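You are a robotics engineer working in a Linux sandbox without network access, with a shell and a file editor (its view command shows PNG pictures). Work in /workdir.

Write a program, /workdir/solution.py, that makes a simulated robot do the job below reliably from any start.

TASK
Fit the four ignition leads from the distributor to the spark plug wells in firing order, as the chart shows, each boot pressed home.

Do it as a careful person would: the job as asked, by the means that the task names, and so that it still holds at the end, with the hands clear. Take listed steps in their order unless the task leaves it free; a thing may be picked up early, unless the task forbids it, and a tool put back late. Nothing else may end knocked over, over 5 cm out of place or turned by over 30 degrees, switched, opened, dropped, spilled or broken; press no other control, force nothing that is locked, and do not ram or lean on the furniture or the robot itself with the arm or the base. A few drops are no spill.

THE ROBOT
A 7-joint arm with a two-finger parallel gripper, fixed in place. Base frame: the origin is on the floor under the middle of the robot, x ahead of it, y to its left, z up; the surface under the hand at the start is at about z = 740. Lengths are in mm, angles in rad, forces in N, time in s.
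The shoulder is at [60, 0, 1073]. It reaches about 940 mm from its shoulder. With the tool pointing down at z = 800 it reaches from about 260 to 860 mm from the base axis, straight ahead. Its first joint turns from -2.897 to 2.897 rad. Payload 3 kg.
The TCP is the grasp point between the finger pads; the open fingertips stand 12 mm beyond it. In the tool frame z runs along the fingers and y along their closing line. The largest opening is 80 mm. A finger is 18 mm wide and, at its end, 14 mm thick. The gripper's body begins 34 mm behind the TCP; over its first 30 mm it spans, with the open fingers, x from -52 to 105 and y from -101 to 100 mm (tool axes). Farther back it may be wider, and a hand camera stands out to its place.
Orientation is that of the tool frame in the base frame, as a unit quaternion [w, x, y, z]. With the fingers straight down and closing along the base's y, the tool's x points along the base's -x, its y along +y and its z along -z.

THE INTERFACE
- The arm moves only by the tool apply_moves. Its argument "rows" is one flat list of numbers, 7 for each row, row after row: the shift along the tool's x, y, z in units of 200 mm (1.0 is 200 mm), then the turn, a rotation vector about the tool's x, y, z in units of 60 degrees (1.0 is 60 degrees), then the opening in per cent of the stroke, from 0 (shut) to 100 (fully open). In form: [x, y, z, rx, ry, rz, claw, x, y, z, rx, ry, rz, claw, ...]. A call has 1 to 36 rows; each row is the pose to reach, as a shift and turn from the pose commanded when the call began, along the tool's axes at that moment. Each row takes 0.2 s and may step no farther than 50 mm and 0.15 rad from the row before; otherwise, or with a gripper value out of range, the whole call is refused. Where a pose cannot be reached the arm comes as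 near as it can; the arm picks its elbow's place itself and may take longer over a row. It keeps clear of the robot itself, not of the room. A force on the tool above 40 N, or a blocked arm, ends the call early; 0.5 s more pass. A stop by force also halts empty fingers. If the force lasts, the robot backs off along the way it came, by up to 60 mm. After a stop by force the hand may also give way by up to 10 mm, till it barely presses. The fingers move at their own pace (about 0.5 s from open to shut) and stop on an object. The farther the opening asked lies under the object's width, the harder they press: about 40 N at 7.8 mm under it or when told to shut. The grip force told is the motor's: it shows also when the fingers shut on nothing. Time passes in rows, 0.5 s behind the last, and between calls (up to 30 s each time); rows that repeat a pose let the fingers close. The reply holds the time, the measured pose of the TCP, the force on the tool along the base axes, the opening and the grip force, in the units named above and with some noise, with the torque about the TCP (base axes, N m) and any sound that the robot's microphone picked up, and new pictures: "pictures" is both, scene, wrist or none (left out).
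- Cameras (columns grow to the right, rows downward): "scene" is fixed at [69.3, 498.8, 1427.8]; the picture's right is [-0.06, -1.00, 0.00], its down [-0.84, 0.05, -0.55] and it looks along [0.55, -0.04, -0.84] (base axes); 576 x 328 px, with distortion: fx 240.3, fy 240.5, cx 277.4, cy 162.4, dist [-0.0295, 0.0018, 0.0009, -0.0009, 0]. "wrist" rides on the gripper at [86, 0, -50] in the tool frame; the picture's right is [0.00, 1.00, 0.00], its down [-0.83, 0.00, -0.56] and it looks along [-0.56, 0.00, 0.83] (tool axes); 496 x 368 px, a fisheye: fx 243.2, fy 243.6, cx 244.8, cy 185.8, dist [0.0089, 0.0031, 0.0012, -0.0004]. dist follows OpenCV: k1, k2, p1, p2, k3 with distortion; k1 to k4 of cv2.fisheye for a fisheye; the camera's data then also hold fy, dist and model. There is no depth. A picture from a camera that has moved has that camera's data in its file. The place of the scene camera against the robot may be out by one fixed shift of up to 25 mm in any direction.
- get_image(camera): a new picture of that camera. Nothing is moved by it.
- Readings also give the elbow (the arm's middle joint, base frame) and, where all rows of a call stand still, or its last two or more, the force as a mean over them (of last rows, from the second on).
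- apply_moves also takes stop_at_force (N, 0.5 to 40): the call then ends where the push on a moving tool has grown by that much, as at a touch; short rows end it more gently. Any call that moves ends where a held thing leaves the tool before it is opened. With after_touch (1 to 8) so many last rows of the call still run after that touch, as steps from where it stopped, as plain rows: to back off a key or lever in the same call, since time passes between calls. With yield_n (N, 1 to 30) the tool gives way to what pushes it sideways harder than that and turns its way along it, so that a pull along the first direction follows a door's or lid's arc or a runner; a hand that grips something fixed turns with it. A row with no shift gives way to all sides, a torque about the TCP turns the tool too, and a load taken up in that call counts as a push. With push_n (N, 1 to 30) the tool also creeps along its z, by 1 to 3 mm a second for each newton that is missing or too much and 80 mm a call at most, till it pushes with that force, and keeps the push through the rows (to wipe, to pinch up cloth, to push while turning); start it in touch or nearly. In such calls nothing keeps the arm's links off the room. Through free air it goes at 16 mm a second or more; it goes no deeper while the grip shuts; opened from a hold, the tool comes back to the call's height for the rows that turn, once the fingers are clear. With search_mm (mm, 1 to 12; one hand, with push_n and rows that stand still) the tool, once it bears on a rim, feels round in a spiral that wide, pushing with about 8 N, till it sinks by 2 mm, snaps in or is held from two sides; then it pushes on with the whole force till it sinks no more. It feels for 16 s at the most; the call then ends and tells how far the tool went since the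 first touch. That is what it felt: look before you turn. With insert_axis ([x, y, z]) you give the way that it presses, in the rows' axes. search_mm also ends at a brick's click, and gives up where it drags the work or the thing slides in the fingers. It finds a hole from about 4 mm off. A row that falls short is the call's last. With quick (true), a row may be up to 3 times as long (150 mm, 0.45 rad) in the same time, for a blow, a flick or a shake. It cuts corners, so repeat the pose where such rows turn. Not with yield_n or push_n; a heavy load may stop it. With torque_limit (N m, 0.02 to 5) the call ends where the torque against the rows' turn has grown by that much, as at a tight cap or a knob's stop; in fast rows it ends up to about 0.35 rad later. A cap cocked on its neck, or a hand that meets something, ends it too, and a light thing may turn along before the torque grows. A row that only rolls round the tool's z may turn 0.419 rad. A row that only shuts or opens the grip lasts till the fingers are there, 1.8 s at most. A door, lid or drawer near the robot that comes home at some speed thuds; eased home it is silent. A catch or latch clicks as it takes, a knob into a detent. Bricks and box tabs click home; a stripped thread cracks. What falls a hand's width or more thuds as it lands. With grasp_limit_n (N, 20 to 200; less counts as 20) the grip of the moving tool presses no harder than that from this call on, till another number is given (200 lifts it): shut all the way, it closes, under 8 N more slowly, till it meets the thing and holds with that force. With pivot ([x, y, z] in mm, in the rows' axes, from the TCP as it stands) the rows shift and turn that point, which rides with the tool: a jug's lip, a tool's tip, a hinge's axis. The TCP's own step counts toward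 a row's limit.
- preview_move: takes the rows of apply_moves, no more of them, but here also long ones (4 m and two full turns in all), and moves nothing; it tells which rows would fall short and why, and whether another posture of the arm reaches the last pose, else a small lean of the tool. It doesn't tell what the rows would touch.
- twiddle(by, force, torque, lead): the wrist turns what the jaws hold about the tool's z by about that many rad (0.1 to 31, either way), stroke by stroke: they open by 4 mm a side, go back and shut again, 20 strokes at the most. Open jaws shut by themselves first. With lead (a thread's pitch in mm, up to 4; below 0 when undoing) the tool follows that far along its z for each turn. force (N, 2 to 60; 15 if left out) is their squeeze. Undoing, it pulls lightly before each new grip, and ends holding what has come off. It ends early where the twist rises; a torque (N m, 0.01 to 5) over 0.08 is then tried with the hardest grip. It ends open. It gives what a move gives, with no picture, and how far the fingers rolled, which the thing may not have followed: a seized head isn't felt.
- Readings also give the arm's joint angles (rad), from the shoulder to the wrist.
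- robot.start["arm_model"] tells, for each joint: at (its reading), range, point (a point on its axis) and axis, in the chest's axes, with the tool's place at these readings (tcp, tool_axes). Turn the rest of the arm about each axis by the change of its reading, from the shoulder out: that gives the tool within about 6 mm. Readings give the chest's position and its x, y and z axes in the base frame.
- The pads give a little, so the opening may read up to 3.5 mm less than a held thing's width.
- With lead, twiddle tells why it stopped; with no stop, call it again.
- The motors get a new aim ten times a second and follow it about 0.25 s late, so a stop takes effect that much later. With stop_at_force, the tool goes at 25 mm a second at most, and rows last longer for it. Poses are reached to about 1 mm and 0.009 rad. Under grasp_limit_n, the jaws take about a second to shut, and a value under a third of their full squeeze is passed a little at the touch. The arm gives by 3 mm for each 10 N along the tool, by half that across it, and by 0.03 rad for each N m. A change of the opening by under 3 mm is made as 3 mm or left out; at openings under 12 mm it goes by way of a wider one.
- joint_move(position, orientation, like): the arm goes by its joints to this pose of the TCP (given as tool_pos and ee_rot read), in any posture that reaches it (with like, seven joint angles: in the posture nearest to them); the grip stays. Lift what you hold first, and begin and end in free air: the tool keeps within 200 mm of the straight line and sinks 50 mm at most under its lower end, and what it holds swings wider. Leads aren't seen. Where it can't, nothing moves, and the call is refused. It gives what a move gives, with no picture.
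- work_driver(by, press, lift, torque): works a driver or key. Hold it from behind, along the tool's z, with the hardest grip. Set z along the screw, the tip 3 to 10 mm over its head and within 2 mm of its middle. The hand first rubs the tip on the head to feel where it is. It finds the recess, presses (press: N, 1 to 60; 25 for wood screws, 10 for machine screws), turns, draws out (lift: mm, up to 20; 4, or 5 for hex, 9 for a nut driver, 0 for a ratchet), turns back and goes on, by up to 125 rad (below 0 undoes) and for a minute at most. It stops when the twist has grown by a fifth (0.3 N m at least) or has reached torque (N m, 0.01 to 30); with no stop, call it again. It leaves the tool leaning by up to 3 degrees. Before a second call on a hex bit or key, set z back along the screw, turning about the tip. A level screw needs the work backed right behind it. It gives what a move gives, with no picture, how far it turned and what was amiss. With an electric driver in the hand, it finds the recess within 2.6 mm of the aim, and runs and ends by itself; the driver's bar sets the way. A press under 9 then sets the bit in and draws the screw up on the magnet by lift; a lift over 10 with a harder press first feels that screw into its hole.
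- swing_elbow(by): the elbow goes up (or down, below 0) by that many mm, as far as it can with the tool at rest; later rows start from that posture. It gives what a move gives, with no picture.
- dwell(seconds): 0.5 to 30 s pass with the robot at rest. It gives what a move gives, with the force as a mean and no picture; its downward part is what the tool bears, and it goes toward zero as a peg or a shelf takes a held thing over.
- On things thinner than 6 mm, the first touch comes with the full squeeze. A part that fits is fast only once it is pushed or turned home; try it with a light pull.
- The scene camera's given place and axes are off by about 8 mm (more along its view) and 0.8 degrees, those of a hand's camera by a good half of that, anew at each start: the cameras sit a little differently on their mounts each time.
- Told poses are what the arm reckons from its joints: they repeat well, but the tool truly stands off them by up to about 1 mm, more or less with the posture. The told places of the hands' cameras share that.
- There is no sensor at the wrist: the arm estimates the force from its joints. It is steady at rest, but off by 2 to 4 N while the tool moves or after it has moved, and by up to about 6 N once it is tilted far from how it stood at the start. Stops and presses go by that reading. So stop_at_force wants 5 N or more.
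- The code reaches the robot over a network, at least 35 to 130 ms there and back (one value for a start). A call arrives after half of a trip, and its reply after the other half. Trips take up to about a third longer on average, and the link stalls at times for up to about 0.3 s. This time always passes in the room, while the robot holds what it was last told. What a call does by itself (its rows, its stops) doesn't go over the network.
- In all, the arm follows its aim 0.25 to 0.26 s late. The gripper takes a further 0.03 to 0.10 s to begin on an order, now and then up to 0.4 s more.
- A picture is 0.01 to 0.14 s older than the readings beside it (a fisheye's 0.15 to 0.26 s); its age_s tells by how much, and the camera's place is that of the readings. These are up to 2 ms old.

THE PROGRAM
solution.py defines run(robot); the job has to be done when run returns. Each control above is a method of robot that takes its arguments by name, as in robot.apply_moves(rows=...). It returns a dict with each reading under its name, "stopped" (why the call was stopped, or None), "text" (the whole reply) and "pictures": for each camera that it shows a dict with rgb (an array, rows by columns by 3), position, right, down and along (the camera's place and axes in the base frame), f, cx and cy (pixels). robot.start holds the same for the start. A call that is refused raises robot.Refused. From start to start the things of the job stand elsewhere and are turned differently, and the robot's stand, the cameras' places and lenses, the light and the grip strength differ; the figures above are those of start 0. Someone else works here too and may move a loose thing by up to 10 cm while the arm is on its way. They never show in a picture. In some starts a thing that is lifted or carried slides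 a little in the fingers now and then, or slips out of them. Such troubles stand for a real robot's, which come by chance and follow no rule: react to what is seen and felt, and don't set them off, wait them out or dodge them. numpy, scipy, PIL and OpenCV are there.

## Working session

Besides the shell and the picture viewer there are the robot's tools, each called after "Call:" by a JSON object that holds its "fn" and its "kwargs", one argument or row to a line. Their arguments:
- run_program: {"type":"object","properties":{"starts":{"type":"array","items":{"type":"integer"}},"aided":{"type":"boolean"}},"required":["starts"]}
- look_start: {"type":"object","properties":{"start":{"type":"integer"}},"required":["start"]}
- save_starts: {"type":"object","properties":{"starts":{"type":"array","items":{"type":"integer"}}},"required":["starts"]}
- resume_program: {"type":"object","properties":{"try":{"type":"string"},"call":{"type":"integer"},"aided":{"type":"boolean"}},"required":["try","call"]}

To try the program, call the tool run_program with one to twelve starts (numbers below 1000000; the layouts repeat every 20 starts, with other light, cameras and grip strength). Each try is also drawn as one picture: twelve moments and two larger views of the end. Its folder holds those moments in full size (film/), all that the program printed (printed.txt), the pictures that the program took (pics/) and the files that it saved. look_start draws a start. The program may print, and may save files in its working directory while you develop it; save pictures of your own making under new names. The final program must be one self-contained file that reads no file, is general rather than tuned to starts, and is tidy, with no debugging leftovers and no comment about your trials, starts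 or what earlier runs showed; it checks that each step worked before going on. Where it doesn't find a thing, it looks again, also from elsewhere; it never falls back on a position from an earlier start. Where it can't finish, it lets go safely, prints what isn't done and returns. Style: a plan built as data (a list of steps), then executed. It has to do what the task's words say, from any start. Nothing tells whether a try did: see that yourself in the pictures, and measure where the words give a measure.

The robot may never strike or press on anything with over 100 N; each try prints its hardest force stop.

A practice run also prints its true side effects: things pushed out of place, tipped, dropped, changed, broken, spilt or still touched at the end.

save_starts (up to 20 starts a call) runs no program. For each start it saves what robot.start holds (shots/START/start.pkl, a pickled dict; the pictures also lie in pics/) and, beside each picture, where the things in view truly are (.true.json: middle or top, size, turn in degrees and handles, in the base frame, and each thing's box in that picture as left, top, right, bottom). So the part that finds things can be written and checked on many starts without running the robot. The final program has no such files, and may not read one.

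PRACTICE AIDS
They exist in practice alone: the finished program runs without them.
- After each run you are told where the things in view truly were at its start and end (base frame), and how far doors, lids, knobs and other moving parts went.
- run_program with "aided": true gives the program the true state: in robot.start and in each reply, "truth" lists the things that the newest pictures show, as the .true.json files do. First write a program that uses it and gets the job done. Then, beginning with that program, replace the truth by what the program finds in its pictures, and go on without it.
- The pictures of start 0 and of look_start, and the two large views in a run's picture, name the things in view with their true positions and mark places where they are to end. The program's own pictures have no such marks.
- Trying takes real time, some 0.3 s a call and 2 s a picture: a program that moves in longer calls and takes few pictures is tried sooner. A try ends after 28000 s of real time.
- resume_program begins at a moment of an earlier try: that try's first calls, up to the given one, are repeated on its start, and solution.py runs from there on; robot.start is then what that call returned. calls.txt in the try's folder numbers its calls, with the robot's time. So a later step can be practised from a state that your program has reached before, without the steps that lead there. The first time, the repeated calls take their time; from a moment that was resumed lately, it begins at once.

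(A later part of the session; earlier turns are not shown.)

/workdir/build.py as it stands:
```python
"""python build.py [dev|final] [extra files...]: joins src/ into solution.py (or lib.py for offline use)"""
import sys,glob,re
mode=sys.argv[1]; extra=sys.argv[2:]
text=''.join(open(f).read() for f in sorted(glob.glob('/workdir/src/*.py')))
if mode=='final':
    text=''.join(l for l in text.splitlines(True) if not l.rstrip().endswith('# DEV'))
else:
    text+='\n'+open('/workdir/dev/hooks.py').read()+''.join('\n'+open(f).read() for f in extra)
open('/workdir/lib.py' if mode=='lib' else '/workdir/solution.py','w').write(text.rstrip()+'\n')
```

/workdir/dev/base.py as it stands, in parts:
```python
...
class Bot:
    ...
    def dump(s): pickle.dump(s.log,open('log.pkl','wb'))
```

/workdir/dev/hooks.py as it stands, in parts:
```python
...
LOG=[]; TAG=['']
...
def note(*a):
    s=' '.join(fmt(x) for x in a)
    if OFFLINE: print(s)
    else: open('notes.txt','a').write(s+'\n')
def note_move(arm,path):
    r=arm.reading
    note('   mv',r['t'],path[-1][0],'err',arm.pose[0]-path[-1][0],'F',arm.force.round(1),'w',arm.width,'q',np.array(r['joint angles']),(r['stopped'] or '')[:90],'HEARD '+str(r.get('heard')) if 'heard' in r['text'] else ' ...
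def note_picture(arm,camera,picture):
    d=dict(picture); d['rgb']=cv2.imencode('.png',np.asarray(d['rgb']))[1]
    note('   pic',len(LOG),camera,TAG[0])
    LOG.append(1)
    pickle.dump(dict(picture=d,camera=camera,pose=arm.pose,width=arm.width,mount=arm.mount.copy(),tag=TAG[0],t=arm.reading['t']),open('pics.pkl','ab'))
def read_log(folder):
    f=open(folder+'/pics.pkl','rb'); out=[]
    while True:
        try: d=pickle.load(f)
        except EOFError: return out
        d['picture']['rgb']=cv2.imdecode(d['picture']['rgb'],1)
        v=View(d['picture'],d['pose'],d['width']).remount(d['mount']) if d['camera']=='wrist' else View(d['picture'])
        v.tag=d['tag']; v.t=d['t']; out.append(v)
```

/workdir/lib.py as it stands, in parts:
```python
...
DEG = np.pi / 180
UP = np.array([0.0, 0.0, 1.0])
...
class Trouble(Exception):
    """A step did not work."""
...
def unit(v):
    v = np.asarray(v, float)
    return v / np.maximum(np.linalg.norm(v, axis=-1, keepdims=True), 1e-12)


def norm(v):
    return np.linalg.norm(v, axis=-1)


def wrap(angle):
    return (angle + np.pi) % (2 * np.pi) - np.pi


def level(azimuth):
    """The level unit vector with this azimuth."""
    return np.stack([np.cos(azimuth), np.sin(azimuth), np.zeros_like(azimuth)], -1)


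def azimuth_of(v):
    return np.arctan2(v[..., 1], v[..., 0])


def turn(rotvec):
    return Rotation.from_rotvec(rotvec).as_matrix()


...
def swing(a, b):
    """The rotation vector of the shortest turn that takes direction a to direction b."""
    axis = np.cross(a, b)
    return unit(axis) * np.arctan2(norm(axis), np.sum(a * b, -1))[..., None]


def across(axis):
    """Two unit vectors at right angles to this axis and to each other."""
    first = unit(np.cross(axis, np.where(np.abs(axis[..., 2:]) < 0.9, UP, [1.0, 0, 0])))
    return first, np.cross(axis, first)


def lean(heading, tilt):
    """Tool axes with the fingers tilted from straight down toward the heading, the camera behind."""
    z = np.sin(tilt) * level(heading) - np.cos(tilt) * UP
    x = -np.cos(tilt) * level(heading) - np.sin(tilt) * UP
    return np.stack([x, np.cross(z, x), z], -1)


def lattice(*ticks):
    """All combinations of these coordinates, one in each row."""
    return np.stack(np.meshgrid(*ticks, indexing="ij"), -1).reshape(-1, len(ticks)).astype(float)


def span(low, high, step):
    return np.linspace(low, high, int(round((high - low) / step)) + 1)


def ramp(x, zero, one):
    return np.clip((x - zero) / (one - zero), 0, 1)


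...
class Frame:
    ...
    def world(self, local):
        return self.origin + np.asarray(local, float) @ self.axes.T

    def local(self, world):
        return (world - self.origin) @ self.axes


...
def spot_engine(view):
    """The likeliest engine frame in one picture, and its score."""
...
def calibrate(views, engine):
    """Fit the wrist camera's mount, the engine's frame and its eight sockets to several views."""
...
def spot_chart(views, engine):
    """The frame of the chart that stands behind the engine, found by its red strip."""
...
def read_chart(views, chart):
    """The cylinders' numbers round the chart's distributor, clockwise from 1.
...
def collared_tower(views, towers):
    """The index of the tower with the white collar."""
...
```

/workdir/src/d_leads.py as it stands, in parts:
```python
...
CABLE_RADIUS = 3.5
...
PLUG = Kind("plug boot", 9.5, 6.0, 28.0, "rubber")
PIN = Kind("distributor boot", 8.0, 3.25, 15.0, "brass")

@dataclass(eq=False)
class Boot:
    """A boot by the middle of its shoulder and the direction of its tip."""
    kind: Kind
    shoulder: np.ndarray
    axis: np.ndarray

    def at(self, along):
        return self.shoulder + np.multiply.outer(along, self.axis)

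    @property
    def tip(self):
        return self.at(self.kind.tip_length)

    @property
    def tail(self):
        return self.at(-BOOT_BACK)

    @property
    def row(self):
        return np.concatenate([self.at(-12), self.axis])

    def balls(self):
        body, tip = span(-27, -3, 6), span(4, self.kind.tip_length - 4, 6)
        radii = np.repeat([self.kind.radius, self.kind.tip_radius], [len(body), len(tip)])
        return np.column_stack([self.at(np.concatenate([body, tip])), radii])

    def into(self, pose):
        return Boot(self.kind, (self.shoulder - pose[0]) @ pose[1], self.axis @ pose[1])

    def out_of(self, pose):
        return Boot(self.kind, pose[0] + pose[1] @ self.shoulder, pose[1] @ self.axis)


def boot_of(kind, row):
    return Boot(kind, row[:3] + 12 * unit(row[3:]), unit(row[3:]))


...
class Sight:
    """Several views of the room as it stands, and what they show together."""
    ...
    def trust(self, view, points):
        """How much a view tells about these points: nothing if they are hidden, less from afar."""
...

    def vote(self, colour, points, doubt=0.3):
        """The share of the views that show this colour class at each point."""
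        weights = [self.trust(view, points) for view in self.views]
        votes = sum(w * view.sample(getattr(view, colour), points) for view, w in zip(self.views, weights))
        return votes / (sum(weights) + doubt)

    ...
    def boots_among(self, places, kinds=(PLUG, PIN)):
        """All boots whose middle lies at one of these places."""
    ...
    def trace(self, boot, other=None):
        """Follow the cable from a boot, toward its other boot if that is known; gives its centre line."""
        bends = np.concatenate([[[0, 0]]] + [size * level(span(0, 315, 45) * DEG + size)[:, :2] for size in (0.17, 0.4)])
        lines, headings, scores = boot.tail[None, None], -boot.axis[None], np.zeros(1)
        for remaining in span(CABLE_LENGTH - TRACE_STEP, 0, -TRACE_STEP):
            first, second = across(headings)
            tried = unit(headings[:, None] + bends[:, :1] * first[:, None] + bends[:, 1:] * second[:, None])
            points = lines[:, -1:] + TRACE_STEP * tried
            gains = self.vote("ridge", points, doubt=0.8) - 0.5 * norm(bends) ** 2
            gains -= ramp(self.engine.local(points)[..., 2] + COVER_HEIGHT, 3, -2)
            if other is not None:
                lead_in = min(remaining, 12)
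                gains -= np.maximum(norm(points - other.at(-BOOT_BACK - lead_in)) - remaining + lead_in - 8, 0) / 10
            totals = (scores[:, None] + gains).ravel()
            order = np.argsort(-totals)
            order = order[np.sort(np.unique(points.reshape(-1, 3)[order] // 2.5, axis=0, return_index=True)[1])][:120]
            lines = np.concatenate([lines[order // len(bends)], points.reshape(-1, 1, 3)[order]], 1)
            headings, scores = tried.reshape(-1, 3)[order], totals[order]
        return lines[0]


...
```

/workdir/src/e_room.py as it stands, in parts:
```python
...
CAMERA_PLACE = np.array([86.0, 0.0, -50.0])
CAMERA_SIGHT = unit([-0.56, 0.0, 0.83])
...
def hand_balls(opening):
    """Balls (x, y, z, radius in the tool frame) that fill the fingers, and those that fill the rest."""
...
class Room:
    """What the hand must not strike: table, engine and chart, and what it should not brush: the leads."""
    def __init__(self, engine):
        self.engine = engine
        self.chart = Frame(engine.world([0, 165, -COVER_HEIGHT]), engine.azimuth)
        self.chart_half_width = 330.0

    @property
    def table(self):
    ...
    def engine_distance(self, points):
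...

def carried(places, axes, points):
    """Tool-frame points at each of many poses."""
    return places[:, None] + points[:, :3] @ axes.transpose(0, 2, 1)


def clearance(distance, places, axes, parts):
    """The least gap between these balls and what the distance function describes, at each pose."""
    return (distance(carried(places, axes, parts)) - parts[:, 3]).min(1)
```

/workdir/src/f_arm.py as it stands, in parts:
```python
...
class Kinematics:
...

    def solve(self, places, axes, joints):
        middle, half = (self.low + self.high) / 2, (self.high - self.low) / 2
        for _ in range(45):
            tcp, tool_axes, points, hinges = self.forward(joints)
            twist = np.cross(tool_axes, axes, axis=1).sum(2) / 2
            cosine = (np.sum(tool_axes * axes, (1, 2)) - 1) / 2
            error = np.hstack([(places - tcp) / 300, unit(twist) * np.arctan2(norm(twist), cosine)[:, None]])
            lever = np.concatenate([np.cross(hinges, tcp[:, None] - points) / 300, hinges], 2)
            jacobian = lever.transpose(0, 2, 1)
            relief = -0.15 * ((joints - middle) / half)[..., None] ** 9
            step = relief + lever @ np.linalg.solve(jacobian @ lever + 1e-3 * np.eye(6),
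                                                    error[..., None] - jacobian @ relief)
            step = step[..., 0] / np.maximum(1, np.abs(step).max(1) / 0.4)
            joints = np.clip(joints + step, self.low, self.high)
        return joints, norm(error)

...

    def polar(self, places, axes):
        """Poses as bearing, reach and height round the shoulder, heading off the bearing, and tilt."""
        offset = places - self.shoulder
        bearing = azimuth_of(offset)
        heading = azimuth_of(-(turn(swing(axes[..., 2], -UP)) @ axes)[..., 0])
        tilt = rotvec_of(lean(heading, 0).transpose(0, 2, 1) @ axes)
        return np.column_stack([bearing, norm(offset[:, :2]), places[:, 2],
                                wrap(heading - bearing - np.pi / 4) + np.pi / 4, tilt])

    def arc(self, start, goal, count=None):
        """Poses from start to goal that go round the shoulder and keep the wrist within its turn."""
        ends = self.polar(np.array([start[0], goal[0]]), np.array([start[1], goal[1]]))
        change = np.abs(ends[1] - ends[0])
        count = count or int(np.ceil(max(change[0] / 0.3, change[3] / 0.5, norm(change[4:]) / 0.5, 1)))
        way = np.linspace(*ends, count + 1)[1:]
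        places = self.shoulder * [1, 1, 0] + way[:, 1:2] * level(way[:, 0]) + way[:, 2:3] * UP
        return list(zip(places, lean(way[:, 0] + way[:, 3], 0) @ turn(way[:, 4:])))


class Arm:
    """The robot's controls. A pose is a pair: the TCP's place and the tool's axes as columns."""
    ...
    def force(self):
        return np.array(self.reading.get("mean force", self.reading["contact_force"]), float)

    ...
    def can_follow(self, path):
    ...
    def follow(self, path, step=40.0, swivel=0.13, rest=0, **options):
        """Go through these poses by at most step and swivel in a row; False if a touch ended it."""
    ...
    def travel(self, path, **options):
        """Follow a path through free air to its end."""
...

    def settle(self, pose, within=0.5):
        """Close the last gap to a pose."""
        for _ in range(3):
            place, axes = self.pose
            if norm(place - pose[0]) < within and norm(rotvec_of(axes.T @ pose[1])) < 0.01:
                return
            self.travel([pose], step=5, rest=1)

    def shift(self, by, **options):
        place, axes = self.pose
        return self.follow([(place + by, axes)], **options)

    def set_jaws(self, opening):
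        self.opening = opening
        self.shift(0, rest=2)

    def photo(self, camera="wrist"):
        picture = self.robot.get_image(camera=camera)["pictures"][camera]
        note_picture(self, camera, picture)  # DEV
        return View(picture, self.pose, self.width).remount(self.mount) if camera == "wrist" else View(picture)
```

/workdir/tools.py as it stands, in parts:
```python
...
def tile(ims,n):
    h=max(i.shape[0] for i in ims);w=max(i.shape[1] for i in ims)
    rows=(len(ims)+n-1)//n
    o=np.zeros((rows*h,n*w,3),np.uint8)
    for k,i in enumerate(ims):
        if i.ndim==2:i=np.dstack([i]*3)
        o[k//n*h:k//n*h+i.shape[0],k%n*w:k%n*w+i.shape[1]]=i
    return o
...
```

View /workdir/tmp/a.png

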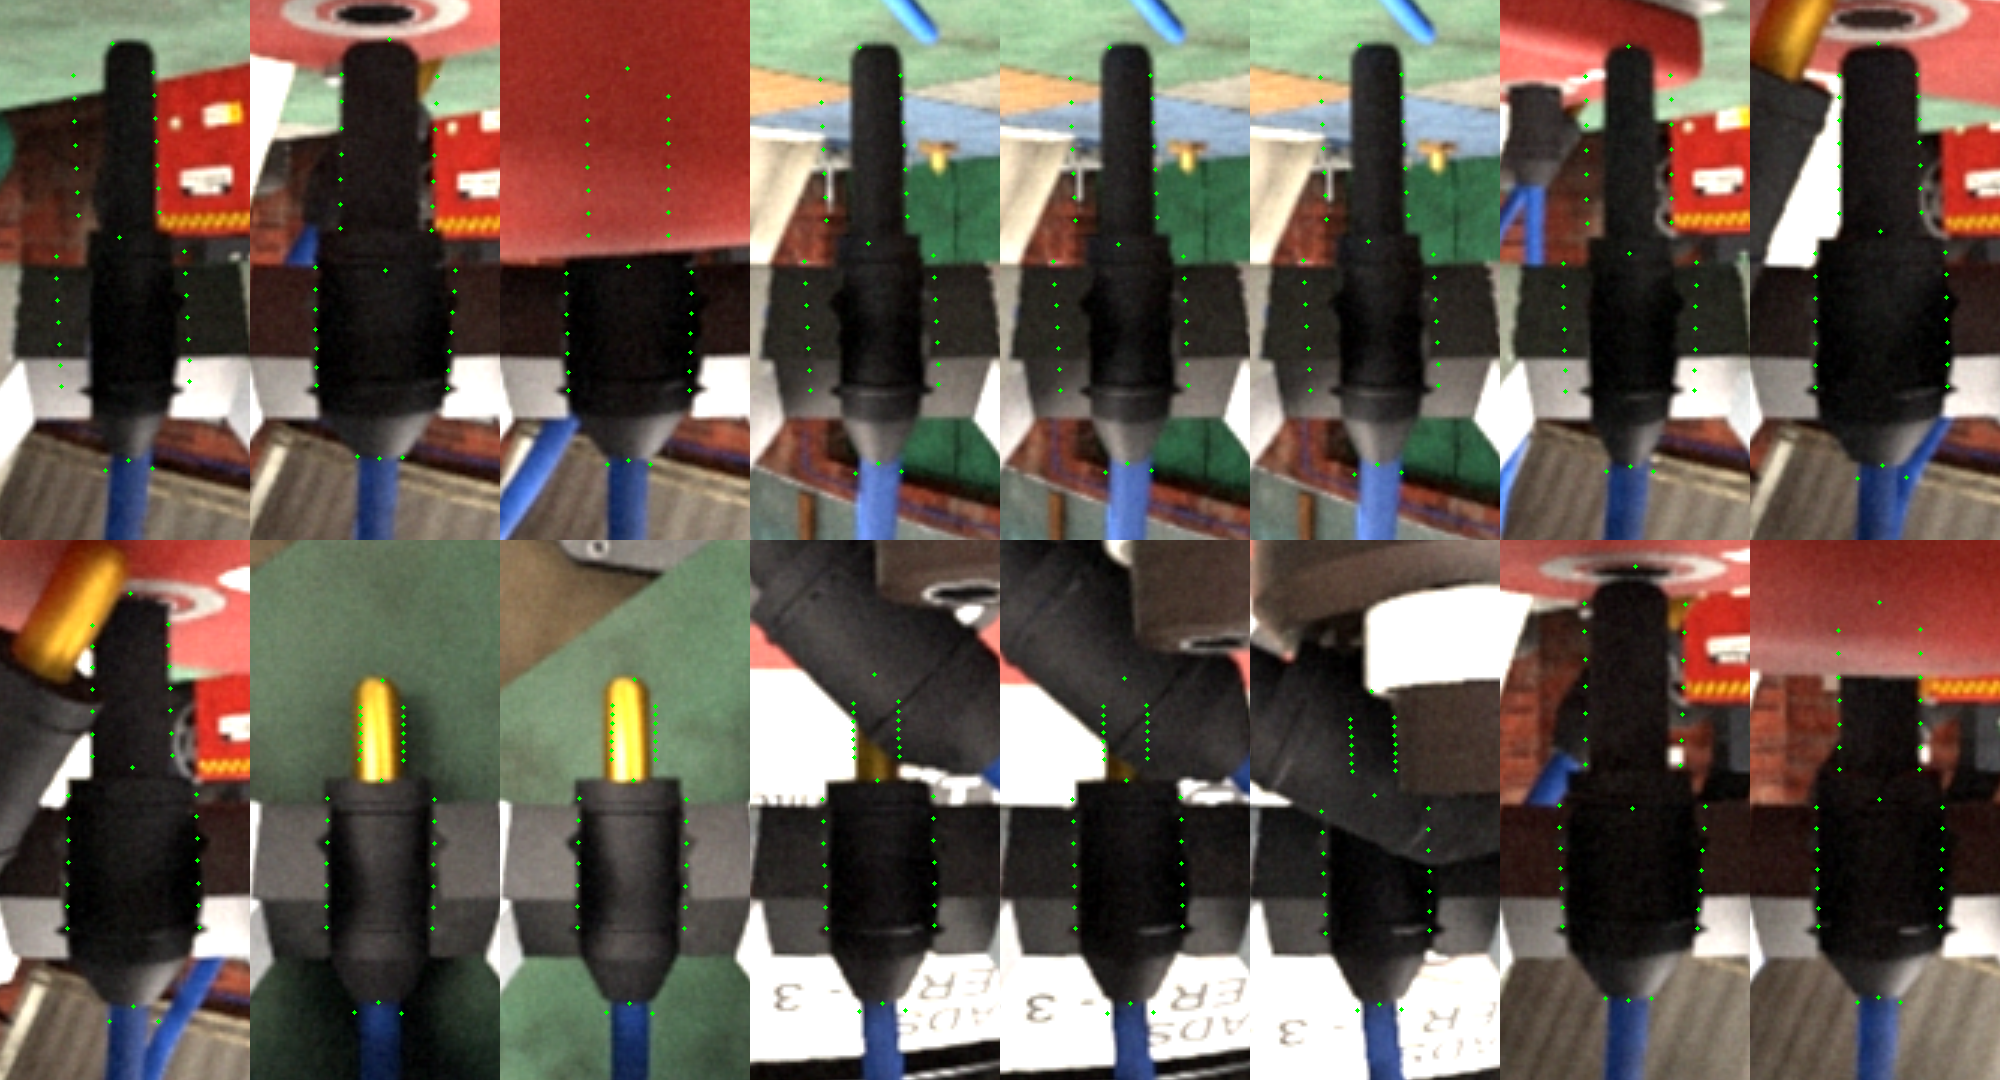

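```bash
cd /workdir && python - <<'EOF'
import re
p='/workdir/src/f_arm.py'; t=open(p).read()
a=t.index('    def solve(self'); b=t.index('    def polar(self')
t=t[:a]+'''    def solve(self, places, axes, joints, rounds=30):
        """The joint angles for these poses that lie nearest to the given ones, and what error is left."""
        for _ in range(rounds):
            tcp, tool_axes, points, hinges = self.forward(joints)
            twist = np.cross(tool_axes, axes, axis=-2).sum(2) / 2
            cosine = (np.sum(tool_axes * axes, (1, 2)) - 1) / 2
            error = np.hstack([(places - tcp) / 300, unit(twist) * np.arctan2(norm(twist), cosine)[:, None]])
            lever = np.concatenate([np.cross(hinges, tcp[:, None] - points) / 300, hinges], 2)
            step = lever @ np.linalg.solve(lever.transpose(0, 2, 1) @ lever + 1e-3 * np.eye(6), error[..., None])
            joints = np.clip(joints + step[..., 0] / np.maximum(1, np.abs(step).max(1) / 0.4), self.low, self.high)
        return joints, norm(error)

    def ease(self, joints, error):
        """How far postures are from the joints' ends, a straight wrist or arm and a low elbow."""
        to_ends = np.minimum(joints - self.low, self.high - joints).min(1)
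        elbow = self.forward(joints)[2][:, 3, 2] - self.shoulder[2]
        room = np.min([to_ends, np.abs(joints[:, 5]), joints[:, 3] - 0.55, (elbow - 40) / 250], 0)
        return np.where(error < 0.01, np.minimum(room, 0.5), -1)

    def postures(self, places, axes, swivels=(0, -0.8, 0.8, -1.5, 1.5)):
        """For each path (a row of poses), the best posture to begin it in and its least ease on the way."""
        count = len(swivels)
        swivel = np.tile(swivels, len(places))
        places, axes = np.repeat(places, count, 0), np.repeat(axes, count, 0)
        bearing, _, _, heading = self.polar(places[:, 0], axes[:, 0]).T[:4]
        seeds = np.tile([0, 0, 0, 2.1, 0, 0.9, 0], (len(places), 1))
        seeds[:, :3] = np.column_stack([bearing - swivel, 0.2 + 0.45 * np.abs(swivel), swivel])
        seeds[:, 4], seeds[:, 6] = -0.7 * swivel, 0.4 * swivel - heading
        first, error = self.solve(places[:, 0], axes[:, 0], np.clip(seeds, self.low, self.high))
        joints, ease = first, self.ease(first, error)
        for knot in range(1, places.shape[1]):
            joints, error = self.solve(places[:, knot], axes[:, knot], joints, rounds=4)
            ease = np.minimum(ease, self.ease(joints, error))
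        best = (ease - 0.05 * np.abs(swivel)).reshape(-1, count).argmax(1) + np.arange(0, len(ease), count)
        return first[best], ease[best]

'''+t[b:]
t=t.replace('''    def arc(self, start, goal, count=None):''','''    def arc(self, start, goal, count):''')
t=t.replace('''        change = np.abs(ends[1] - ends[0])
        count = count or int(np.ceil(max(change[0] / 0.3, change[3] / 0.5, norm(change[4:]) / 0.5, 1)))
''','')
t=t.replace('''    def settle(self''','''    def swing_to(self, pose, joints):
        """Go by the joints to a pose, in this posture."""
        x, y, z, w = Rotation.from_matrix(pose[1]).as_quat().tolist()
        self.reading = self.robot.joint_move(position=pose[0].tolist(), orientation=[w, x, y, z], like=joints.tolist())
        note_move(self, [pose])  # DEV
        if self.reading["stopped"]:
            raise Trouble(f"the arm was stopped: {self.reading['stopped']}")

    def settle(self''')
t=t.replace('''    @property
    def width(self):''','''    @property
    def joints(self):
        return np.array(self.reading["joint angles"], float)

    @property
    def width(self):''')
t=t.replace('''        picture = self.robot.get_image(camera=camera)["pictures"][camera]
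        note_picture(self, camera, picture)  # DEV
''','''        reply = self.robot.get_image(camera=camera)
        picture = reply["pictures"][camera]
        note_picture(self, camera, picture, reply)  # DEV
''')
open(p,'w').write(t)

p='/workdir/src/d_leads.py'; t=open(p).read()
t=t.replace('''    def vote(self, colour, points, doubt=0.3):
        """The share of the views that show this colour class at each point."""
        weights = [self.trust(view, points) for view in self.views]
''','''    def vote(self, colour, points, doubt=0.3, along=None):
        """The share of the views that show this colour class at each point, or on a line along a direction."""
        weights = [self.trust(view, points) for view in self.views]
        if along is not None:
            weights = [weight * ramp(norm(np.cross(along, unit(points - view.position))), 0.1, 0.6)
                       for view, weight in zip(self.views, weights)]
''')
t=t.replace('self.vote("ridge", points, doubt=0.8)','self.vote("ridge", points, 0.8, tried)')
t=t.replace('''def boot_of(kind, row):''','''@dataclass(eq=False)
class Lead:
    """A lead's boots by their kind, as far as they were seen, and its cable's centre line."""
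    boots: dict
    line: np.ndarray

    def cable_balls(self):
        points = np.concatenate([self.line, (self.line[1:] + self.line[:-1]) / 2])
        return np.column_stack([points, np.full(len(points), CABLE_RADIUS)])


def boot_of(kind, row):''')
open(p,'w').write(t)

p='/workdir/src/e_room.py'; t=open(p).read()
t=t.replace('''        self.chart_half_width = 330.0
''','''        self.chart_half_width = 330.0
        self.leads = []
''')
t=t.replace('''

def carried(''','''
    def boot_distance(self, but=None):
        return ball_distance([boot.balls() for lead in self.leads for boot in lead.boots.values() if boot is not but])

    def cable_distance(self, but=None):
        return ball_distance([lead.cable_balls() for lead in self.leads if lead is not but])

    def any_distance(self):
        parts = self.solid_distance, self.boot_distance(), self.cable_distance()
        return lambda points: np.min([distance(points) for distance in parts], 0)


def ball_distance(groups):
    """A function that gives the distance from points to the nearest of these balls, up to about 120 mm."""
    spheres = np.concatenate(groups + [np.zeros((1, 4))])
    tree, radii = cKDTree(spheres[:, :3]), np.append(spheres[:, 3], 0)

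    def distance(points):
        gaps, nearest = tree.query(points, distance_upper_bound=120)
        return np.minimum(gaps, 120) - radii[nearest]

    return distance


def carried(''')
open(p,'w').write(t)

p='/workdir/dev/hooks.py'; t=open(p).read()
t=t.replace("def note_picture(arm,camera,picture):","def note_picture(arm,camera,picture,reply):").replace("tag=TAG[0],t=","truth=reply.get('truth'),tag=TAG[0],t=").replace("v.t=d['t'];","v.t=d['t']; v.truth=d.get('truth');")
t=t.replace("    LOG.append(1)\n","    LOG.append(reply.get('truth'))\n")
t+='''
def note_truth(tag,boot):
    T=[t for x in LOG[-1:] if x for t in x if ('spark' if boot.kind is PLUG else 'distributor') in t['name']]
    c=boot.at(-3 if boot.kind is PLUG else -9.5)
    if T:
        t=min(T,key=lambda t:norm(c-t['centre'])); note('  truth',tag,'est-true',c-t['centre'],'tilt',np.arccos(-boot.axis[2])/DEG,t.get('tilt'),'yaw',t.get('yaw'))
def note_state(job,tag):
    pickle.dump(dict(tag=tag,n=len(LOG),engine=(job.room.engine.origin,job.room.engine.azimuth),chart=(job.room.chart.origin,job.room.chart.azimuth),mount=job.arm.mount,
        leads=[({k.name:(b.shoulder,b.axis) for k,b in l.boots.items()},l.line) for l in job.room.leads]),open('state.pkl','ab'))
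'''
open(p,'w').write(t)
EOF
cat > src/g_plan.py <<'EOF'

# ---------------------------------------------------------------- planning moves

HIGH = 350.0  # a height of the TCP over the table that clears the chart and the fitted leads
GRIP_BACK = 19.0  # the fingers take a boot this far behind its shoulder
APPROACH = 60.0
HANG = np.array([54.0, 20.0])  # right of and ahead of a plug boot held upright hangs the other boot


def stacked(paths):
    return np.array([[pose[0] for pose in path] for path in paths]), np.array([[pose[1] for pose in path] for path in paths])


def held_boot(kind, angle, offset):
    """A boot in the tool frame: at an angle to the fingers, its axis this far toward their tips."""
    axis = np.array([np.sin(angle), 0, np.cos(angle)])
    return Boot(kind, GRIP_BACK * axis - offset * hand_side(axis), axis)


def hand_side(axis):
    """The direction, in the tool frame, from a held boot's axis to the hand."""
    return np.sign(axis[0]) * unit([axis[2], 0, -axis[0]])


def way_out(held):
    """The direction, in the tool frame, in which the open hand leaves a boot."""
    return unit(hand_side(held.axis) - UP)


def poses_round(held, boot, step):
    """Tool poses all round a boot's axis in which it would sit in the hand as held does."""
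    first, second = across(boot.axis)
    rolls = np.arange(0, 360, step)[:, None] * DEG
    closing = np.cos(rolls) * first + np.sin(rolls) * second
    outer = np.stack(np.broadcast_arrays(boot.axis, closing, np.cross(boot.axis, closing)), -1)
    axes = outer @ np.array([held.axis, [0, 1, 0], np.cross(held.axis, [0, 1, 0])])
    return boot.shoulder - axes @ held.shoulder, axes


def aligned(axes, held, boot):
    """The tool pose, turned least from these axes, that puts the held boot where this boot is."""
    axes = turn(swing(axes @ held.axis, boot.axis)) @ axes
    return boot.shoulder - axes @ held.shoulder, axes


def swept(distance, places, axes, parts, way):
    """The clearance at these poses and at three more along a way from each."""
    return np.array([clearance(distance, places + share * way, axes, parts) for share in (0, 0.25, 0.6, 1)])


def shortfall(gap, wanted):
    return np.maximum(wanted - gap, 0)


@dataclass
class Option:
    """One way to hold a boot at one end of a move."""
    held: Boot
    pose: tuple
    cost: float


@dataclass
class Move:
    """A planned move of a boot: the posture and pose to begin in, the grasp and the way from there."""
    held: Boot
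    ready: tuple
    grasp: tuple
    carry: list
    end: tuple
    cost: float
    joints: np.ndarray = None

    @property
    def path(self):
        return [self.ready, self.grasp] + self.carry + [self.end]


class Planner:
    def __init__(self, arm, room):
        self.arm, self.room, self.kinematics = arm, room, arm.kinematics

    def within_reach(self, options, limit=500):
        """The cheapest options that the arm reaches, dearer where it has to strain."""
        options = sorted(options, key=lambda option: option.cost)[:limit]
        if not options:
            return []
        _, ease = self.kinematics.postures(*stacked([[option.pose] for option in options]), swivels=(0, -1.2, 1.2))
        return [Option(option.held, option.pose, option.cost + 30 * shortfall(room, 0.3))
                for option, room in zip(options, ease) if room > 0.08]

    def grasps(self, lead, boot, holds):
        """The ways to take a boot in these holds."""
        room = self.room
        fingers, body = hand_balls(jaw_opening(boot.kind))
        hand = np.concatenate([fingers, body])
        boots, cables, own = room.boot_distance(but=boot), room.cable_distance(but=lead), ball_distance([lead.cable_balls()])
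        options = []
        for held, hold_cost in holds:
            places, axes = poses_round(held, boot, 7.5)
            way = APPROACH * axes @ way_out(held)
            body_gap = swept(room.solid_distance, places, axes, body, way).min(0)
            free = (body_gap > 3) & (swept(room.solid_distance, places, axes, fingers, way).min(0) > 2.5)
            places, axes, way = places[free], axes[free], way[free]
            cost = (hold_cost + shortfall(body_gap[free], 8)
                    + 6 * shortfall(swept(boots, places, axes, hand, way).min(0), 4)
                    + 1.5 * shortfall(swept(own, places, axes, hand, way), 3).sum(0)
                    + 0.3 * shortfall(swept(cables, places, axes, body, way), 5).sum(0)
                    + 3 * shortfall(clearance(cables, places, axes, fingers), 3))
            options += [Option(held, pose, price) for *pose, price in zip(places, axes, cost)]
        return self.within_reach(options)

    def seatings(self, lead, seat, holds):
        """The ways to hold a boot, in these holds, as it goes down into its seat."""
        room = self.room
        fingers, body = hand_balls(2 * seat.kind.radius + 6)
        hand = np.concatenate([fingers, body])
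        boots, cables = room.boot_distance(but=lead.boots[seat.kind]), room.cable_distance(but=lead)
        options = []
        for held in holds:
            places, axes = poses_round(held, seat, 7.5)
            way = 40 * axes @ way_out(held)
            gap = clearance(room.solid_distance, places, axes, body)
            cost = (shortfall(gap, 15) + shortfall(clearance(room.solid_distance, places + way, axes, body), 5) / 4
                    + 8 * shortfall(clearance(boots, places, axes, hand), 4)
                    + 0.25 * shortfall(swept(cables, places, axes, hand, 110 * UP), 8).sum(0))
            options += [Option(held, pose, price) for *pose, price, free in zip(places, axes, cost, gap > 4) if free]
        return self.within_reach(options)

    def through(self, *poses):
        """A path through these poses; the middle leg, which may be long, gets more knots."""
        return [pose for leg, ends in enumerate(zip(poses, poses[1:]))
                for pose in self.kinematics.arc(*ends, 10 if leg == 2 else 3)]

    def free_carry(self, grasp, seating, landing):
        """The way of a loose lead's plug boot to its well, setting the other boot down on the cover."""
        (start, start_axes), (end, end_axes) = grasp.pose, seating.pose
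        high = self.room.table + HIGH
        outward = (start - self.kinematics.shoulder) * [1, 1, 0]
        raised = start - unit(outward) * shortfall(560, norm(outward)) + UP * (high - 40 - start[2])
        upright = turn(0.6 * swing(start_axes @ grasp.held.axis, -UP)) @ start_axes
        ahead = unit(end_axes[:, 2] * [1, 1, 0])
        over = landing - HANG[0] * np.cross(ahead, UP) - HANG[1] * ahead
        hover = end + UP * (grasp.held.kind.tip_length + 7)
        return self.through(grasp.pose, (start + 70 * UP, start_axes), (raised, upright),
                            (over + UP * (high - over[2]), end_axes), (over + UP * (hover[2] - over[2]), end_axes),
                            (hover, end_axes))

    def tethered_carry(self, grasp, seating, anchor):
        """The way of a boot to its seat, over the other leads as far as its own cable lets it."""
        (start, start_axes), (end, end_axes) = grasp.pose, seating.pose

        def raised(place):
            return place + UP * (anchor.tail[2] + np.sqrt(max(235 ** 2 - norm((place - anchor.tail)[:2]) ** 2, 60 ** 2)) - place[2])

        top = max([end[2] + 45] + [lead.line[:, 2].max() + 45 for lead in self.room.leads if anchor not in lead.boots.values()])
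        hover = end + UP * (grasp.held.kind.tip_length + 7)
        return self.through(grasp.pose, (start + 30 * UP, start_axes), (np.minimum(raised(start), [1e4, 1e4, top]), start_axes),
                            (np.minimum(raised(end), [1e4, 1e4, top]), end_axes), (hover, end_axes))

    def winding(self, options, anchor):
        """For each option: the wrist's heading, and how far round from straight ahead the cable's fixed end lies."""
        places, axes = (array[:, 0] for array in stacked([[option.pose] for option in options]))
        bearing, _, _, heading = self.kinematics.polar(places, axes).T[:4]
        facing = bearing + heading + np.pi * (options[0].held.axis[0] < 0)
        return facing, wrap(azimuth_of(anchor.tail - places) - facing)

    def best_moves(self, pairs, carry):
        """Moves for the cheapest pairs of options that the arm can go through, the best first."""
        moves = []
        for cost, grasp, end in sorted(pairs, key=lambda pair: pair[0]):
            alike = [move for move in moves if move.held is grasp.held
                     and np.sum(move.grasp[1] * grasp.pose[1]) + np.sum(move.end[1] * end.pose[1]) > 5.9
                     and norm(move.end[0] - end.pose[0]) < 40]
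            if not alike:
                ready = grasp.pose[0] + APPROACH * grasp.pose[1] @ way_out(grasp.held), grasp.pose[1]
                moves.append(Move(grasp.held, ready, grasp.pose, carry(grasp, end), end.pose, cost))
            if len(moves) == 60:
                break
        if not moves:
            return []
        joints, ease = self.kinematics.postures(*stacked([move.path for move in moves]), swivels=span(-1.6, 1.6, 0.4))
        for move, posture, room in zip(moves, joints, ease):
            places, axes = stacked([move.carry])
            gap = clearance(self.room.solid_distance, places[0], axes[0], hand_balls(0)[1]).min()
            move.joints = posture
            move.cost += 60 * shortfall(room, 0.3) if room > 0.05 and gap > 3 else np.inf
        return sorted((move for move in moves if np.isfinite(move.cost)), key=lambda move: move.cost)

    def fittings(self, lead, seat, anchor, landing):
        """Moves that take a lead's boot to its seat; anchor is its other boot if that is seated."""
        boot = lead.boots[seat.kind]
        angles = (40, 45) if anchor is None else (30, 40, 50, 60, -30, -40, -50, -60, -75)
        holds = [(held_boot(boot.kind, angle * DEG, offset), abs(abs(angle) - 40) / 5 + offset / 2)
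                 for angle in angles for offset in (2, 7.3)]
        grasps = self.grasps(lead, boot, holds)
        seatings = self.seatings(lead, seat, {grasp.held: None for grasp in grasps})
        note("   options", len(grasps), min([g.cost for g in grasps] + [999]), len(seatings), min([g.cost for g in seatings] + [999]))  # DEV
        pairs = []
        for held, _ in holds:
            starts, ends = ([option for option in options if option.held is held] for options in (grasps, seatings))
            if not starts or not ends:
                continue
            cost = np.add.outer([option.cost for option in starts], [option.cost for option in ends])
            if anchor is None:
                cost += [40 * abs(wrap(azimuth_of(end.pose[1][:, 2]) - landing[1])) for end in ends]
            else:
                (facing, aside), (end_facing, end_aside) = self.winding(starts, anchor), self.winding(ends, anchor)
                sweep = wrap((end_facing + end_aside)[None] - (facing + aside)[:, None])
                spin = end_facing[None] - facing[:, None]
                cost += 25 * (shortfall(1.3, np.abs(aside))[:, None] + shortfall(1.3, np.abs(aside[:, None] + sweep - spin)))
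                cost += 2 * np.abs(spin - 2 * sweep)
            pairs += [(cost[i, j], starts[i], ends[j]) for i, j in np.argwhere(cost < cost.min() + 60)]
        if anchor is None:
            return self.best_moves(pairs, lambda grasp, end: self.free_carry(grasp, end, landing[0]))
        return self.best_moves(pairs, lambda grasp, end: self.tethered_carry(grasp, end, anchor))

    def route_gap(self, route):
        """The least gap between the hand or forearm and anything, along straight ways between postures."""
        joints = np.concatenate([np.linspace(a, b, 4 + int(np.abs(b - a).max() / 0.04)) for a, b in zip(route, route[1:])])
        places, axes, points, _ = self.kinematics.forward(joints)
        distance = self.room.any_distance()
        hand = np.concatenate(hand_balls(self.arm.opening))
        to_column = norm((carried(places, axes, hand) - self.kinematics.shoulder)[..., :2]) - hand[:, 3] - 110
        return min(clearance(distance, places, axes, hand).min(), to_column.min(),
                   distance(np.linspace(points[:, 3], points[:, 5], 5)).min() - 75)

    def routes(self, goal):
        """Ways through free air to a posture, as lists of postures, the best first."""
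        kinematics, start = self.kinematics, self.arm.joints
        ends = np.array([start, goal])
        places, axes, _, _ = kinematics.forward(ends)
        bearing, reach, _, heading = kinematics.polar(places, axes).T[:4]
        above = kinematics.shoulder * [1, 1, 0] + np.clip(reach, 400, 650)[:, None] * level(bearing)
        above[:, 2] = np.maximum(places[:, 2], self.room.table + HIGH)
        raised = kinematics.solve(above, axes, ends)[0]
        plain = kinematics.postures(above[:, None] + 30 * UP, lean(bearing + np.clip(heading, -1.6, 3.1), 0)[:, None], (0,))[0]
        routes = [[goal], [raised[1], goal], [raised[0], goal], [*raised, goal], [raised[0], *plain, raised[1], goal]]
        wanted = min(30, self.route_gap([start, start]) - 2, self.route_gap([goal, goal]) - 2)
        return sorted(routes, key=lambda route: shortfall(self.route_gap([start] + route), wanted) + 0.1 * len(route))

    def viewpoints(self, target, eye, axes=None):
        """Poses, each with its posture, that show a target from as near to this eye point as may be."""
        bearing = azimuth_of(eye - self.kinematics.shoulder)
        angles = lattice(span(-100, 180, 20) * DEG, span(-50, 30, 10) * DEG) if axes is None else np.zeros((1, 2))
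        axes = lean(bearing + angles[:, 0], angles[:, 1:]) if axes is None else axes[None]
        shifts = lattice((0, -50, -100, -160, -230, 60, 130), (0, 40, 90, 150, -50)) @ np.array([level(bearing), UP])
        eyes, axes = np.repeat(eye + shifts, len(axes), 0), np.tile(axes, (len(shifts), 1, 1))
        places = eyes - axes @ CAMERA_PLACE
        askew = np.arccos(np.clip(np.sum(unit(target - eyes) * (axes @ CAMERA_SIGHT), 1), -1, 1))
        cost = np.add.outer(norm(shifts) / 100, np.abs(angles + [0, 0.3]) @ [0.2, 0.2]).ravel() + 3 * askew ** 2
        cost += shortfall(clearance(self.room.any_distance(), places, axes, np.concatenate(hand_balls(80))), 25)
        cost += shortfall(norm((places - 150 * axes[..., 2] - self.kinematics.shoulder)[:, :2]), 290) / 20
        for batch in np.array_split(np.argsort(cost), 1 + len(cost) // 60):
            joints, ease = self.kinematics.postures(places[batch, None], axes[batch, None], (0, -0.8, 0.8))
            for index, posture in zip(batch[ease > 0.15], joints[ease > 0.15]):
                if cost[index] < 8:
                    yield (places[index], axes[index]), posture


def jaw_opening(kind):
    return 2 * kind.radius + 13

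EOF
cat > src/h_job.py <<'EOF'

# ---------------------------------------------------------------- the job

LANDINGS = {1: (60, 10, 0), 3: (60, 10, 0), 4: (24, 30, 30), 2: (45, 0, 0)}


class Job:
    def __init__(self, robot):
        self.arm = Arm(robot)
        self.room = self.planner = None
        self.seats = {}  # (cylinder, kind) -> the boot as it sits when home
        self.home = set()  # the keys of the seats that hold their boot
        self.lead_of = {}  # cylinder -> its lead, once one end is home
        self.firing_order = []

    # -- getting about

    def reach(self, pose, joints):
        """Bring the empty hand through free air to a pose, in this posture."""
        arm = self.arm
        for skip in range(4):
            route = [arm.joints] + self.planner.routes(joints)[skip]
            stops = np.concatenate([np.linspace(a, b, 2 + int(np.abs((b - a) * [1, 1, 1, 1, 0.7, 1, 0.35]).max() / 1.2))[1:]
                                    for a, b in zip(route, route[1:])])
            poses = list(zip(*arm.kinematics.forward(stops)[:2]))[:-1] + [pose]
            try:
                for stop, posture in zip(poses, stops):
                    arm.swing_to(stop, posture)
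                return
            except arm.robot.Refused as refusal:
                note("   refused", refusal, posture)  # DEV
                continue
        raise Trouble("the arm found no way")

    def look(self, target, eye, axes=None):
        for pose, joints in self.planner.viewpoints(target, eye, axes):
            self.reach(pose, joints)
            return self.arm.photo()
        raise Trouble("there is no place to look from")

    def look_round(self, sights):
        """Views of (target, eye) pairs in the engine frame."""
        return [self.look(*self.room.engine.world(pair)) for pair in sights]

    # -- steps

    def find_engine(self):
        arm = self.arm
        guess, _ = max((spot_engine(arm.photo(camera)) for camera in ("wrist", "scene")), key=lambda found: found[1])
        self.room = Room(guess)
        self.planner = Planner(arm, self.room)
        views = self.look_round([((0, 40, 0), (0, -20, 330))])
        self.room = self.planner.room = Room(spot_engine(views[0])[0])
        engine = self.room.engine
        for heading, tilt, distance in ((-70, -10, 220), (0, -40, 190), (60, 0, 210), (130, -25, 200)):
            axes, target = lean(engine.azimuth + heading * DEG, tilt * DEG), engine.world([0, 40, 10])
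            views.append(self.look(target, target - distance * axes @ CAMERA_SIGHT, axes))
        views += self.look_round([((-330, 30, -60), (-170, -40, 230)), ((-380, 30, -60), (-380, -90, 220)),
                                  ((330, 30, -60), (170, -40, 230)), ((380, 30, -60), (380, -90, 220))])
        arm.mount, engine, sockets = calibrate(views, engine)
        self.room.engine, self.room.chart, self.room.chart_half_width = engine, spot_chart(views, engine), 212.0
        chart = self.room.chart
        views.append(self.look(chart.world([0, 30, 60]), chart.world([0, -230, 270]), lean(chart.azimuth, 15 * DEG)))
        self.firing_order = read_chart(views, chart)
        first = collared_tower(views, sockets[4:])
        for place, cylinder in enumerate(self.firing_order):
            self.seats[cylinder, PLUG] = Boot(PLUG, sockets[cylinder - 1], -UP)
            self.seats[cylinder, PIN] = Boot(PIN, sockets[4 + (first + place) % 4], -UP)
        self.list_loose_leads(views)

    def list_loose_leads(self, views):
        room = self.room
        sight = Sight(views, room.engine)
        places = room.engine.world(lattice(span(-620, 620, 5), span(-330, 330, 5), [-60]))
        boots = sight.boots_among(places[room.engine_distance(places) > 0])
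        room.leads = list(self.lead_of.values())
        for plug in (boot for boot in boots if boot.kind is PLUG):
            lead = Lead({PLUG: plug}, sight.trace(plug))
            pins = [boot for boot in boots if boot.kind is PIN and norm(boot.tail - lead.line[-1]) < 30]
            if pins:
                lead.boots[PIN] = pins[0]
            room.leads.append(lead)
        note_state(self, "loose")  # DEV

    def study(self, boot, views=()):
        """Look at a boot closely from two sides; gives it as it now stands."""
        middle = boot.at(-12)
        toward = azimuth_of(self.arm.kinematics.shoulder - middle)
        views = list(views) + [self.look(middle, middle + 130 * level(toward + side) + 150 * UP) for side in (-1.2, 1.2)]
        sight = Sight(views, self.room.engine)
        boots = sight.boots_among(middle + lattice(span(-130, 130, 5), span(-130, 130, 5), (0, 8)), [boot.kind])
        if not boots:
            raise Trouble(f"the {boot.kind.name} is not where it was")
        return min(boots, key=lambda found: norm(found.at(-12) - middle)), sight

    def take(self, move):
        arm = self.arm
        note("  move", "cost", move.cost, "alpha", np.arcsin(move.held.axis[0]) / DEG, move.held.shoulder, *[(self.room.engine.local(p[0]).round().tolist(), (x[0] + x[3] - self.room.engine.azimuth).item() // DEG, (x[4:6] // DEG).tolist()) for p in (move.grasp, move.end) for x in arm.kinematics.polar(p[0][None], p[1][None])])  # DEV
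        arm.set_jaws(jaw_opening(move.held.kind))
        self.reach(move.ready, move.joints)
        if not arm.can_follow(move.path):
            raise Trouble("the arm can't go that way")
        arm.photo()
        arm.travel([(move.grasp[0] + 12 * move.grasp[1] @ way_out(move.held), move.grasp[1])], step=15)
        arm.follow([move.grasp], step=4, stop_at_force=10)
        arm.photo()
        boot = move.held.out_of(move.grasp)
        arm.set_jaws(0)
        if arm.width < 5:
            raise Trouble("the fingers closed on nothing")
        held = boot.into(arm.pose)
        held.shoulder[1], held.axis = 0, unit(held.axis * [1, 0, 1])
        return held

    def push_in(self, held, seat):
        arm, length = self.arm, seat.kind.tip_length
        home, axes = aligned(arm.pose[1], held, seat)
        arm.photo()
        note_truth("held", held.out_of(arm.pose))  # DEV
        ahead, side = np.cross(axes[:, 1], UP), axes[:, 1]
        spots = lattice(span(-6, 6, 1.5), span(-3, 3, 1.5))
        for forward, sideways in spots[np.argsort(norm(spots * [1, 2.1]), kind="stable")][:19]:
            mouth = home + forward * ahead + sideways * side + length * UP
            arm.settle((mouth + 2.5 * UP, axes))
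            entered = arm.follow([(mouth - 6 * UP, axes)], step=2, stop_at_force=7)
            note("  try", forward, sideways, entered, arm.pose[0] - mouth)  # DEV
            if entered or arm.pose[0][2] < mouth[2] - 3.5:
                break
            arm.shift(4 * UP)
        else:
            raise Trouble("the boot found no way in")
        for beyond in (4.5, 7.5):
            left = arm.pose[0][2] - home[2]
            arm.shift(-UP * (left + beyond - 0.22 * max(arm.force[2], 0)), step=2.5, rest=2, stop_at_force=36)
            snapped = "snap" in arm.reading["text"]
            note("  press", arm.pose[0] - home, snapped)  # DEV
            if snapped:
                break
        arm.shift(UP * 0.2 * max(arm.force[2], 0))
        if not snapped and arm.pose[0][2] > home[2] + 1.5:
            raise Trouble("the boot did not go home")

    def let_go(self, held):
        arm = self.arm
        arm.set_jaws(2 * held.kind.radius + 8)
        place, axes = arm.pose
        ways = 75 * unit([axes @ way_out(held), -axes[:, 2], UP - axes[:, 2], UP])
        hand = np.concatenate(hand_balls(arm.opening))
        for way in ways:
            if clearance(self.room.solid_distance, (place + way)[None], axes[None], hand)[0] > 5 and arm.can_follow([(place + way, axes)]):
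                break
        arm.shift(way, step=15, rest=1)

    def watch_leads(self, views=()):
        """Look over the engine and bring the places of the leads on it up to date."""
        room = self.room
        self.arm.set_jaws(80)
        views = list(views) + self.look_round([((20, 40, 70), (190, -110, 250)), ((0, 50, 70), (0, -130, 330)),
                                               ((-20, 40, 70), (-190, -110, 250)), ((0, 70, 70), (0, 70, 380))])
        sight = Sight(views, room.engine)
        for cylinder, lead in self.lead_of.items():
            plug = lead.boots[PLUG]
            if (cylinder, PIN) not in self.home:
                places = plug.shoulder + lattice(span(-150, 150, 5), span(-150, 150, 5), span(-60, 60, 5))
                places = places[room.engine_distance(places) > 4]
                end = sight.trace(plug)[-1]
                pins = sight.boots_among(places, [PIN])
                if not pins:
                    raise Trouble("the lead's free end is not in sight")
                lead.boots[PIN] = min(pins, key=lambda pin: norm(pin.tail - end))
                note("  free", room.engine.local(lead.boots[PIN].tip), lead.boots[PIN].axis @ room.engine.axes, "gap", norm(lead.boots[PIN].tail - end))  # DEV
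                note_truth("free", lead.boots[PIN])  # DEV
            lead.line = sight.trace(plug, lead.boots[PIN])
        note_state(self, "watch")  # DEV

    def seat_plug(self, cylinder):
        room, seat = self.room, self.seats[cylinder, PLUG]
        u, v, heading = LANDINGS[cylinder]
        landing = seat.shoulder + room.engine.axes @ [u, v, 0], room.engine.azimuth + heading * DEG
        loose = [lead for lead in room.leads if lead not in self.lead_of.values()]
        loose.sort(key=lambda lead: norm(lead.boots[PLUG].shoulder - self.arm.kinematics.shoulder) - 3 * lead.line[:, 2].max())
        for lead in loose:
            if self.planner.fittings(lead, seat, None, landing):
                break
        else:
            raise Trouble("no lead can be taken")
        lead.boots[PLUG], sight = self.study(lead.boots[PLUG])
        note_truth("study", lead.boots[PLUG])  # DEV
        boot = lead.boots[PLUG]
        if abs(boot.axis[2]) < 0.07 and boot.at(-12)[2] < room.table + 12:
            boot.axis, boot.shoulder[2] = unit(boot.axis * [1, 1, 0]), room.table + boot.kind.radius
        lead.line = sight.trace(boot)
        move = self.planner.fittings(lead, seat, None, landing)[0]
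        held = self.take(move)
        self.arm.travel(move.carry[:-6], step=30, swivel=0.1, rest=3)
        self.arm.photo()
        self.arm.travel(move.carry[-6:], step=14)
        self.push_in(held, seat)
        self.home.add((cylinder, PLUG))
        lead.boots, lead.line = {PLUG: seat}, np.concatenate([seat.at(-span(34, 190, 8)), landing[0] + span(0, 190, 8)[:, None] * UP])
        self.lead_of[cylinder] = lead
        self.let_go(held)

    def seat_pin(self, cylinder):
        lead, seat = self.lead_of[cylinder], self.seats[cylinder, PIN]
        self.watch_leads([self.arm.photo()])
        moves = self.planner.fittings(lead, seat, lead.boots[PLUG], None)
        if not moves:
            raise Trouble("the boot can't be taken")
        move = moves[0]
        held = self.take(move)
        self.arm.travel(move.carry[:6], step=20, swivel=0.1)
        self.arm.photo("scene")
        self.arm.travel(move.carry[6:-3], step=20, swivel=0.1)
        self.arm.photo()
        self.arm.travel(move.carry[-3:], step=14)
        self.push_in(held, seat)
        self.home.add((cylinder, PIN))
        lead.boots[PIN] = seat
        plug = lead.boots[PLUG]
        share = span(0, 1, 1 / 43)[:, None]
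        lead.line = plug.tail + (seat.tail - plug.tail) * (1 - np.cos(np.pi * share)) / 2 + 135 * np.sin(np.pi * share) * UP
        self.let_go(held)
        self.arm.photo()


def run(robot):
    job = Job(robot)
    job.find_engine()
    for cylinder in job.firing_order:
        for step in (job.seat_plug, job.seat_pin):
            TAG[0] = f"{step.__name__}{cylinder}"; note("STEP", TAG[0])  # DEV
            try:
                step(cylinder)
            except Trouble as trouble:
                print(step.__name__, cylinder, trouble)
                return
    job.watch_leads()
EOF
python build.py dev; python build.py lib; python -c "import lib"
```

```text
(no output)
```

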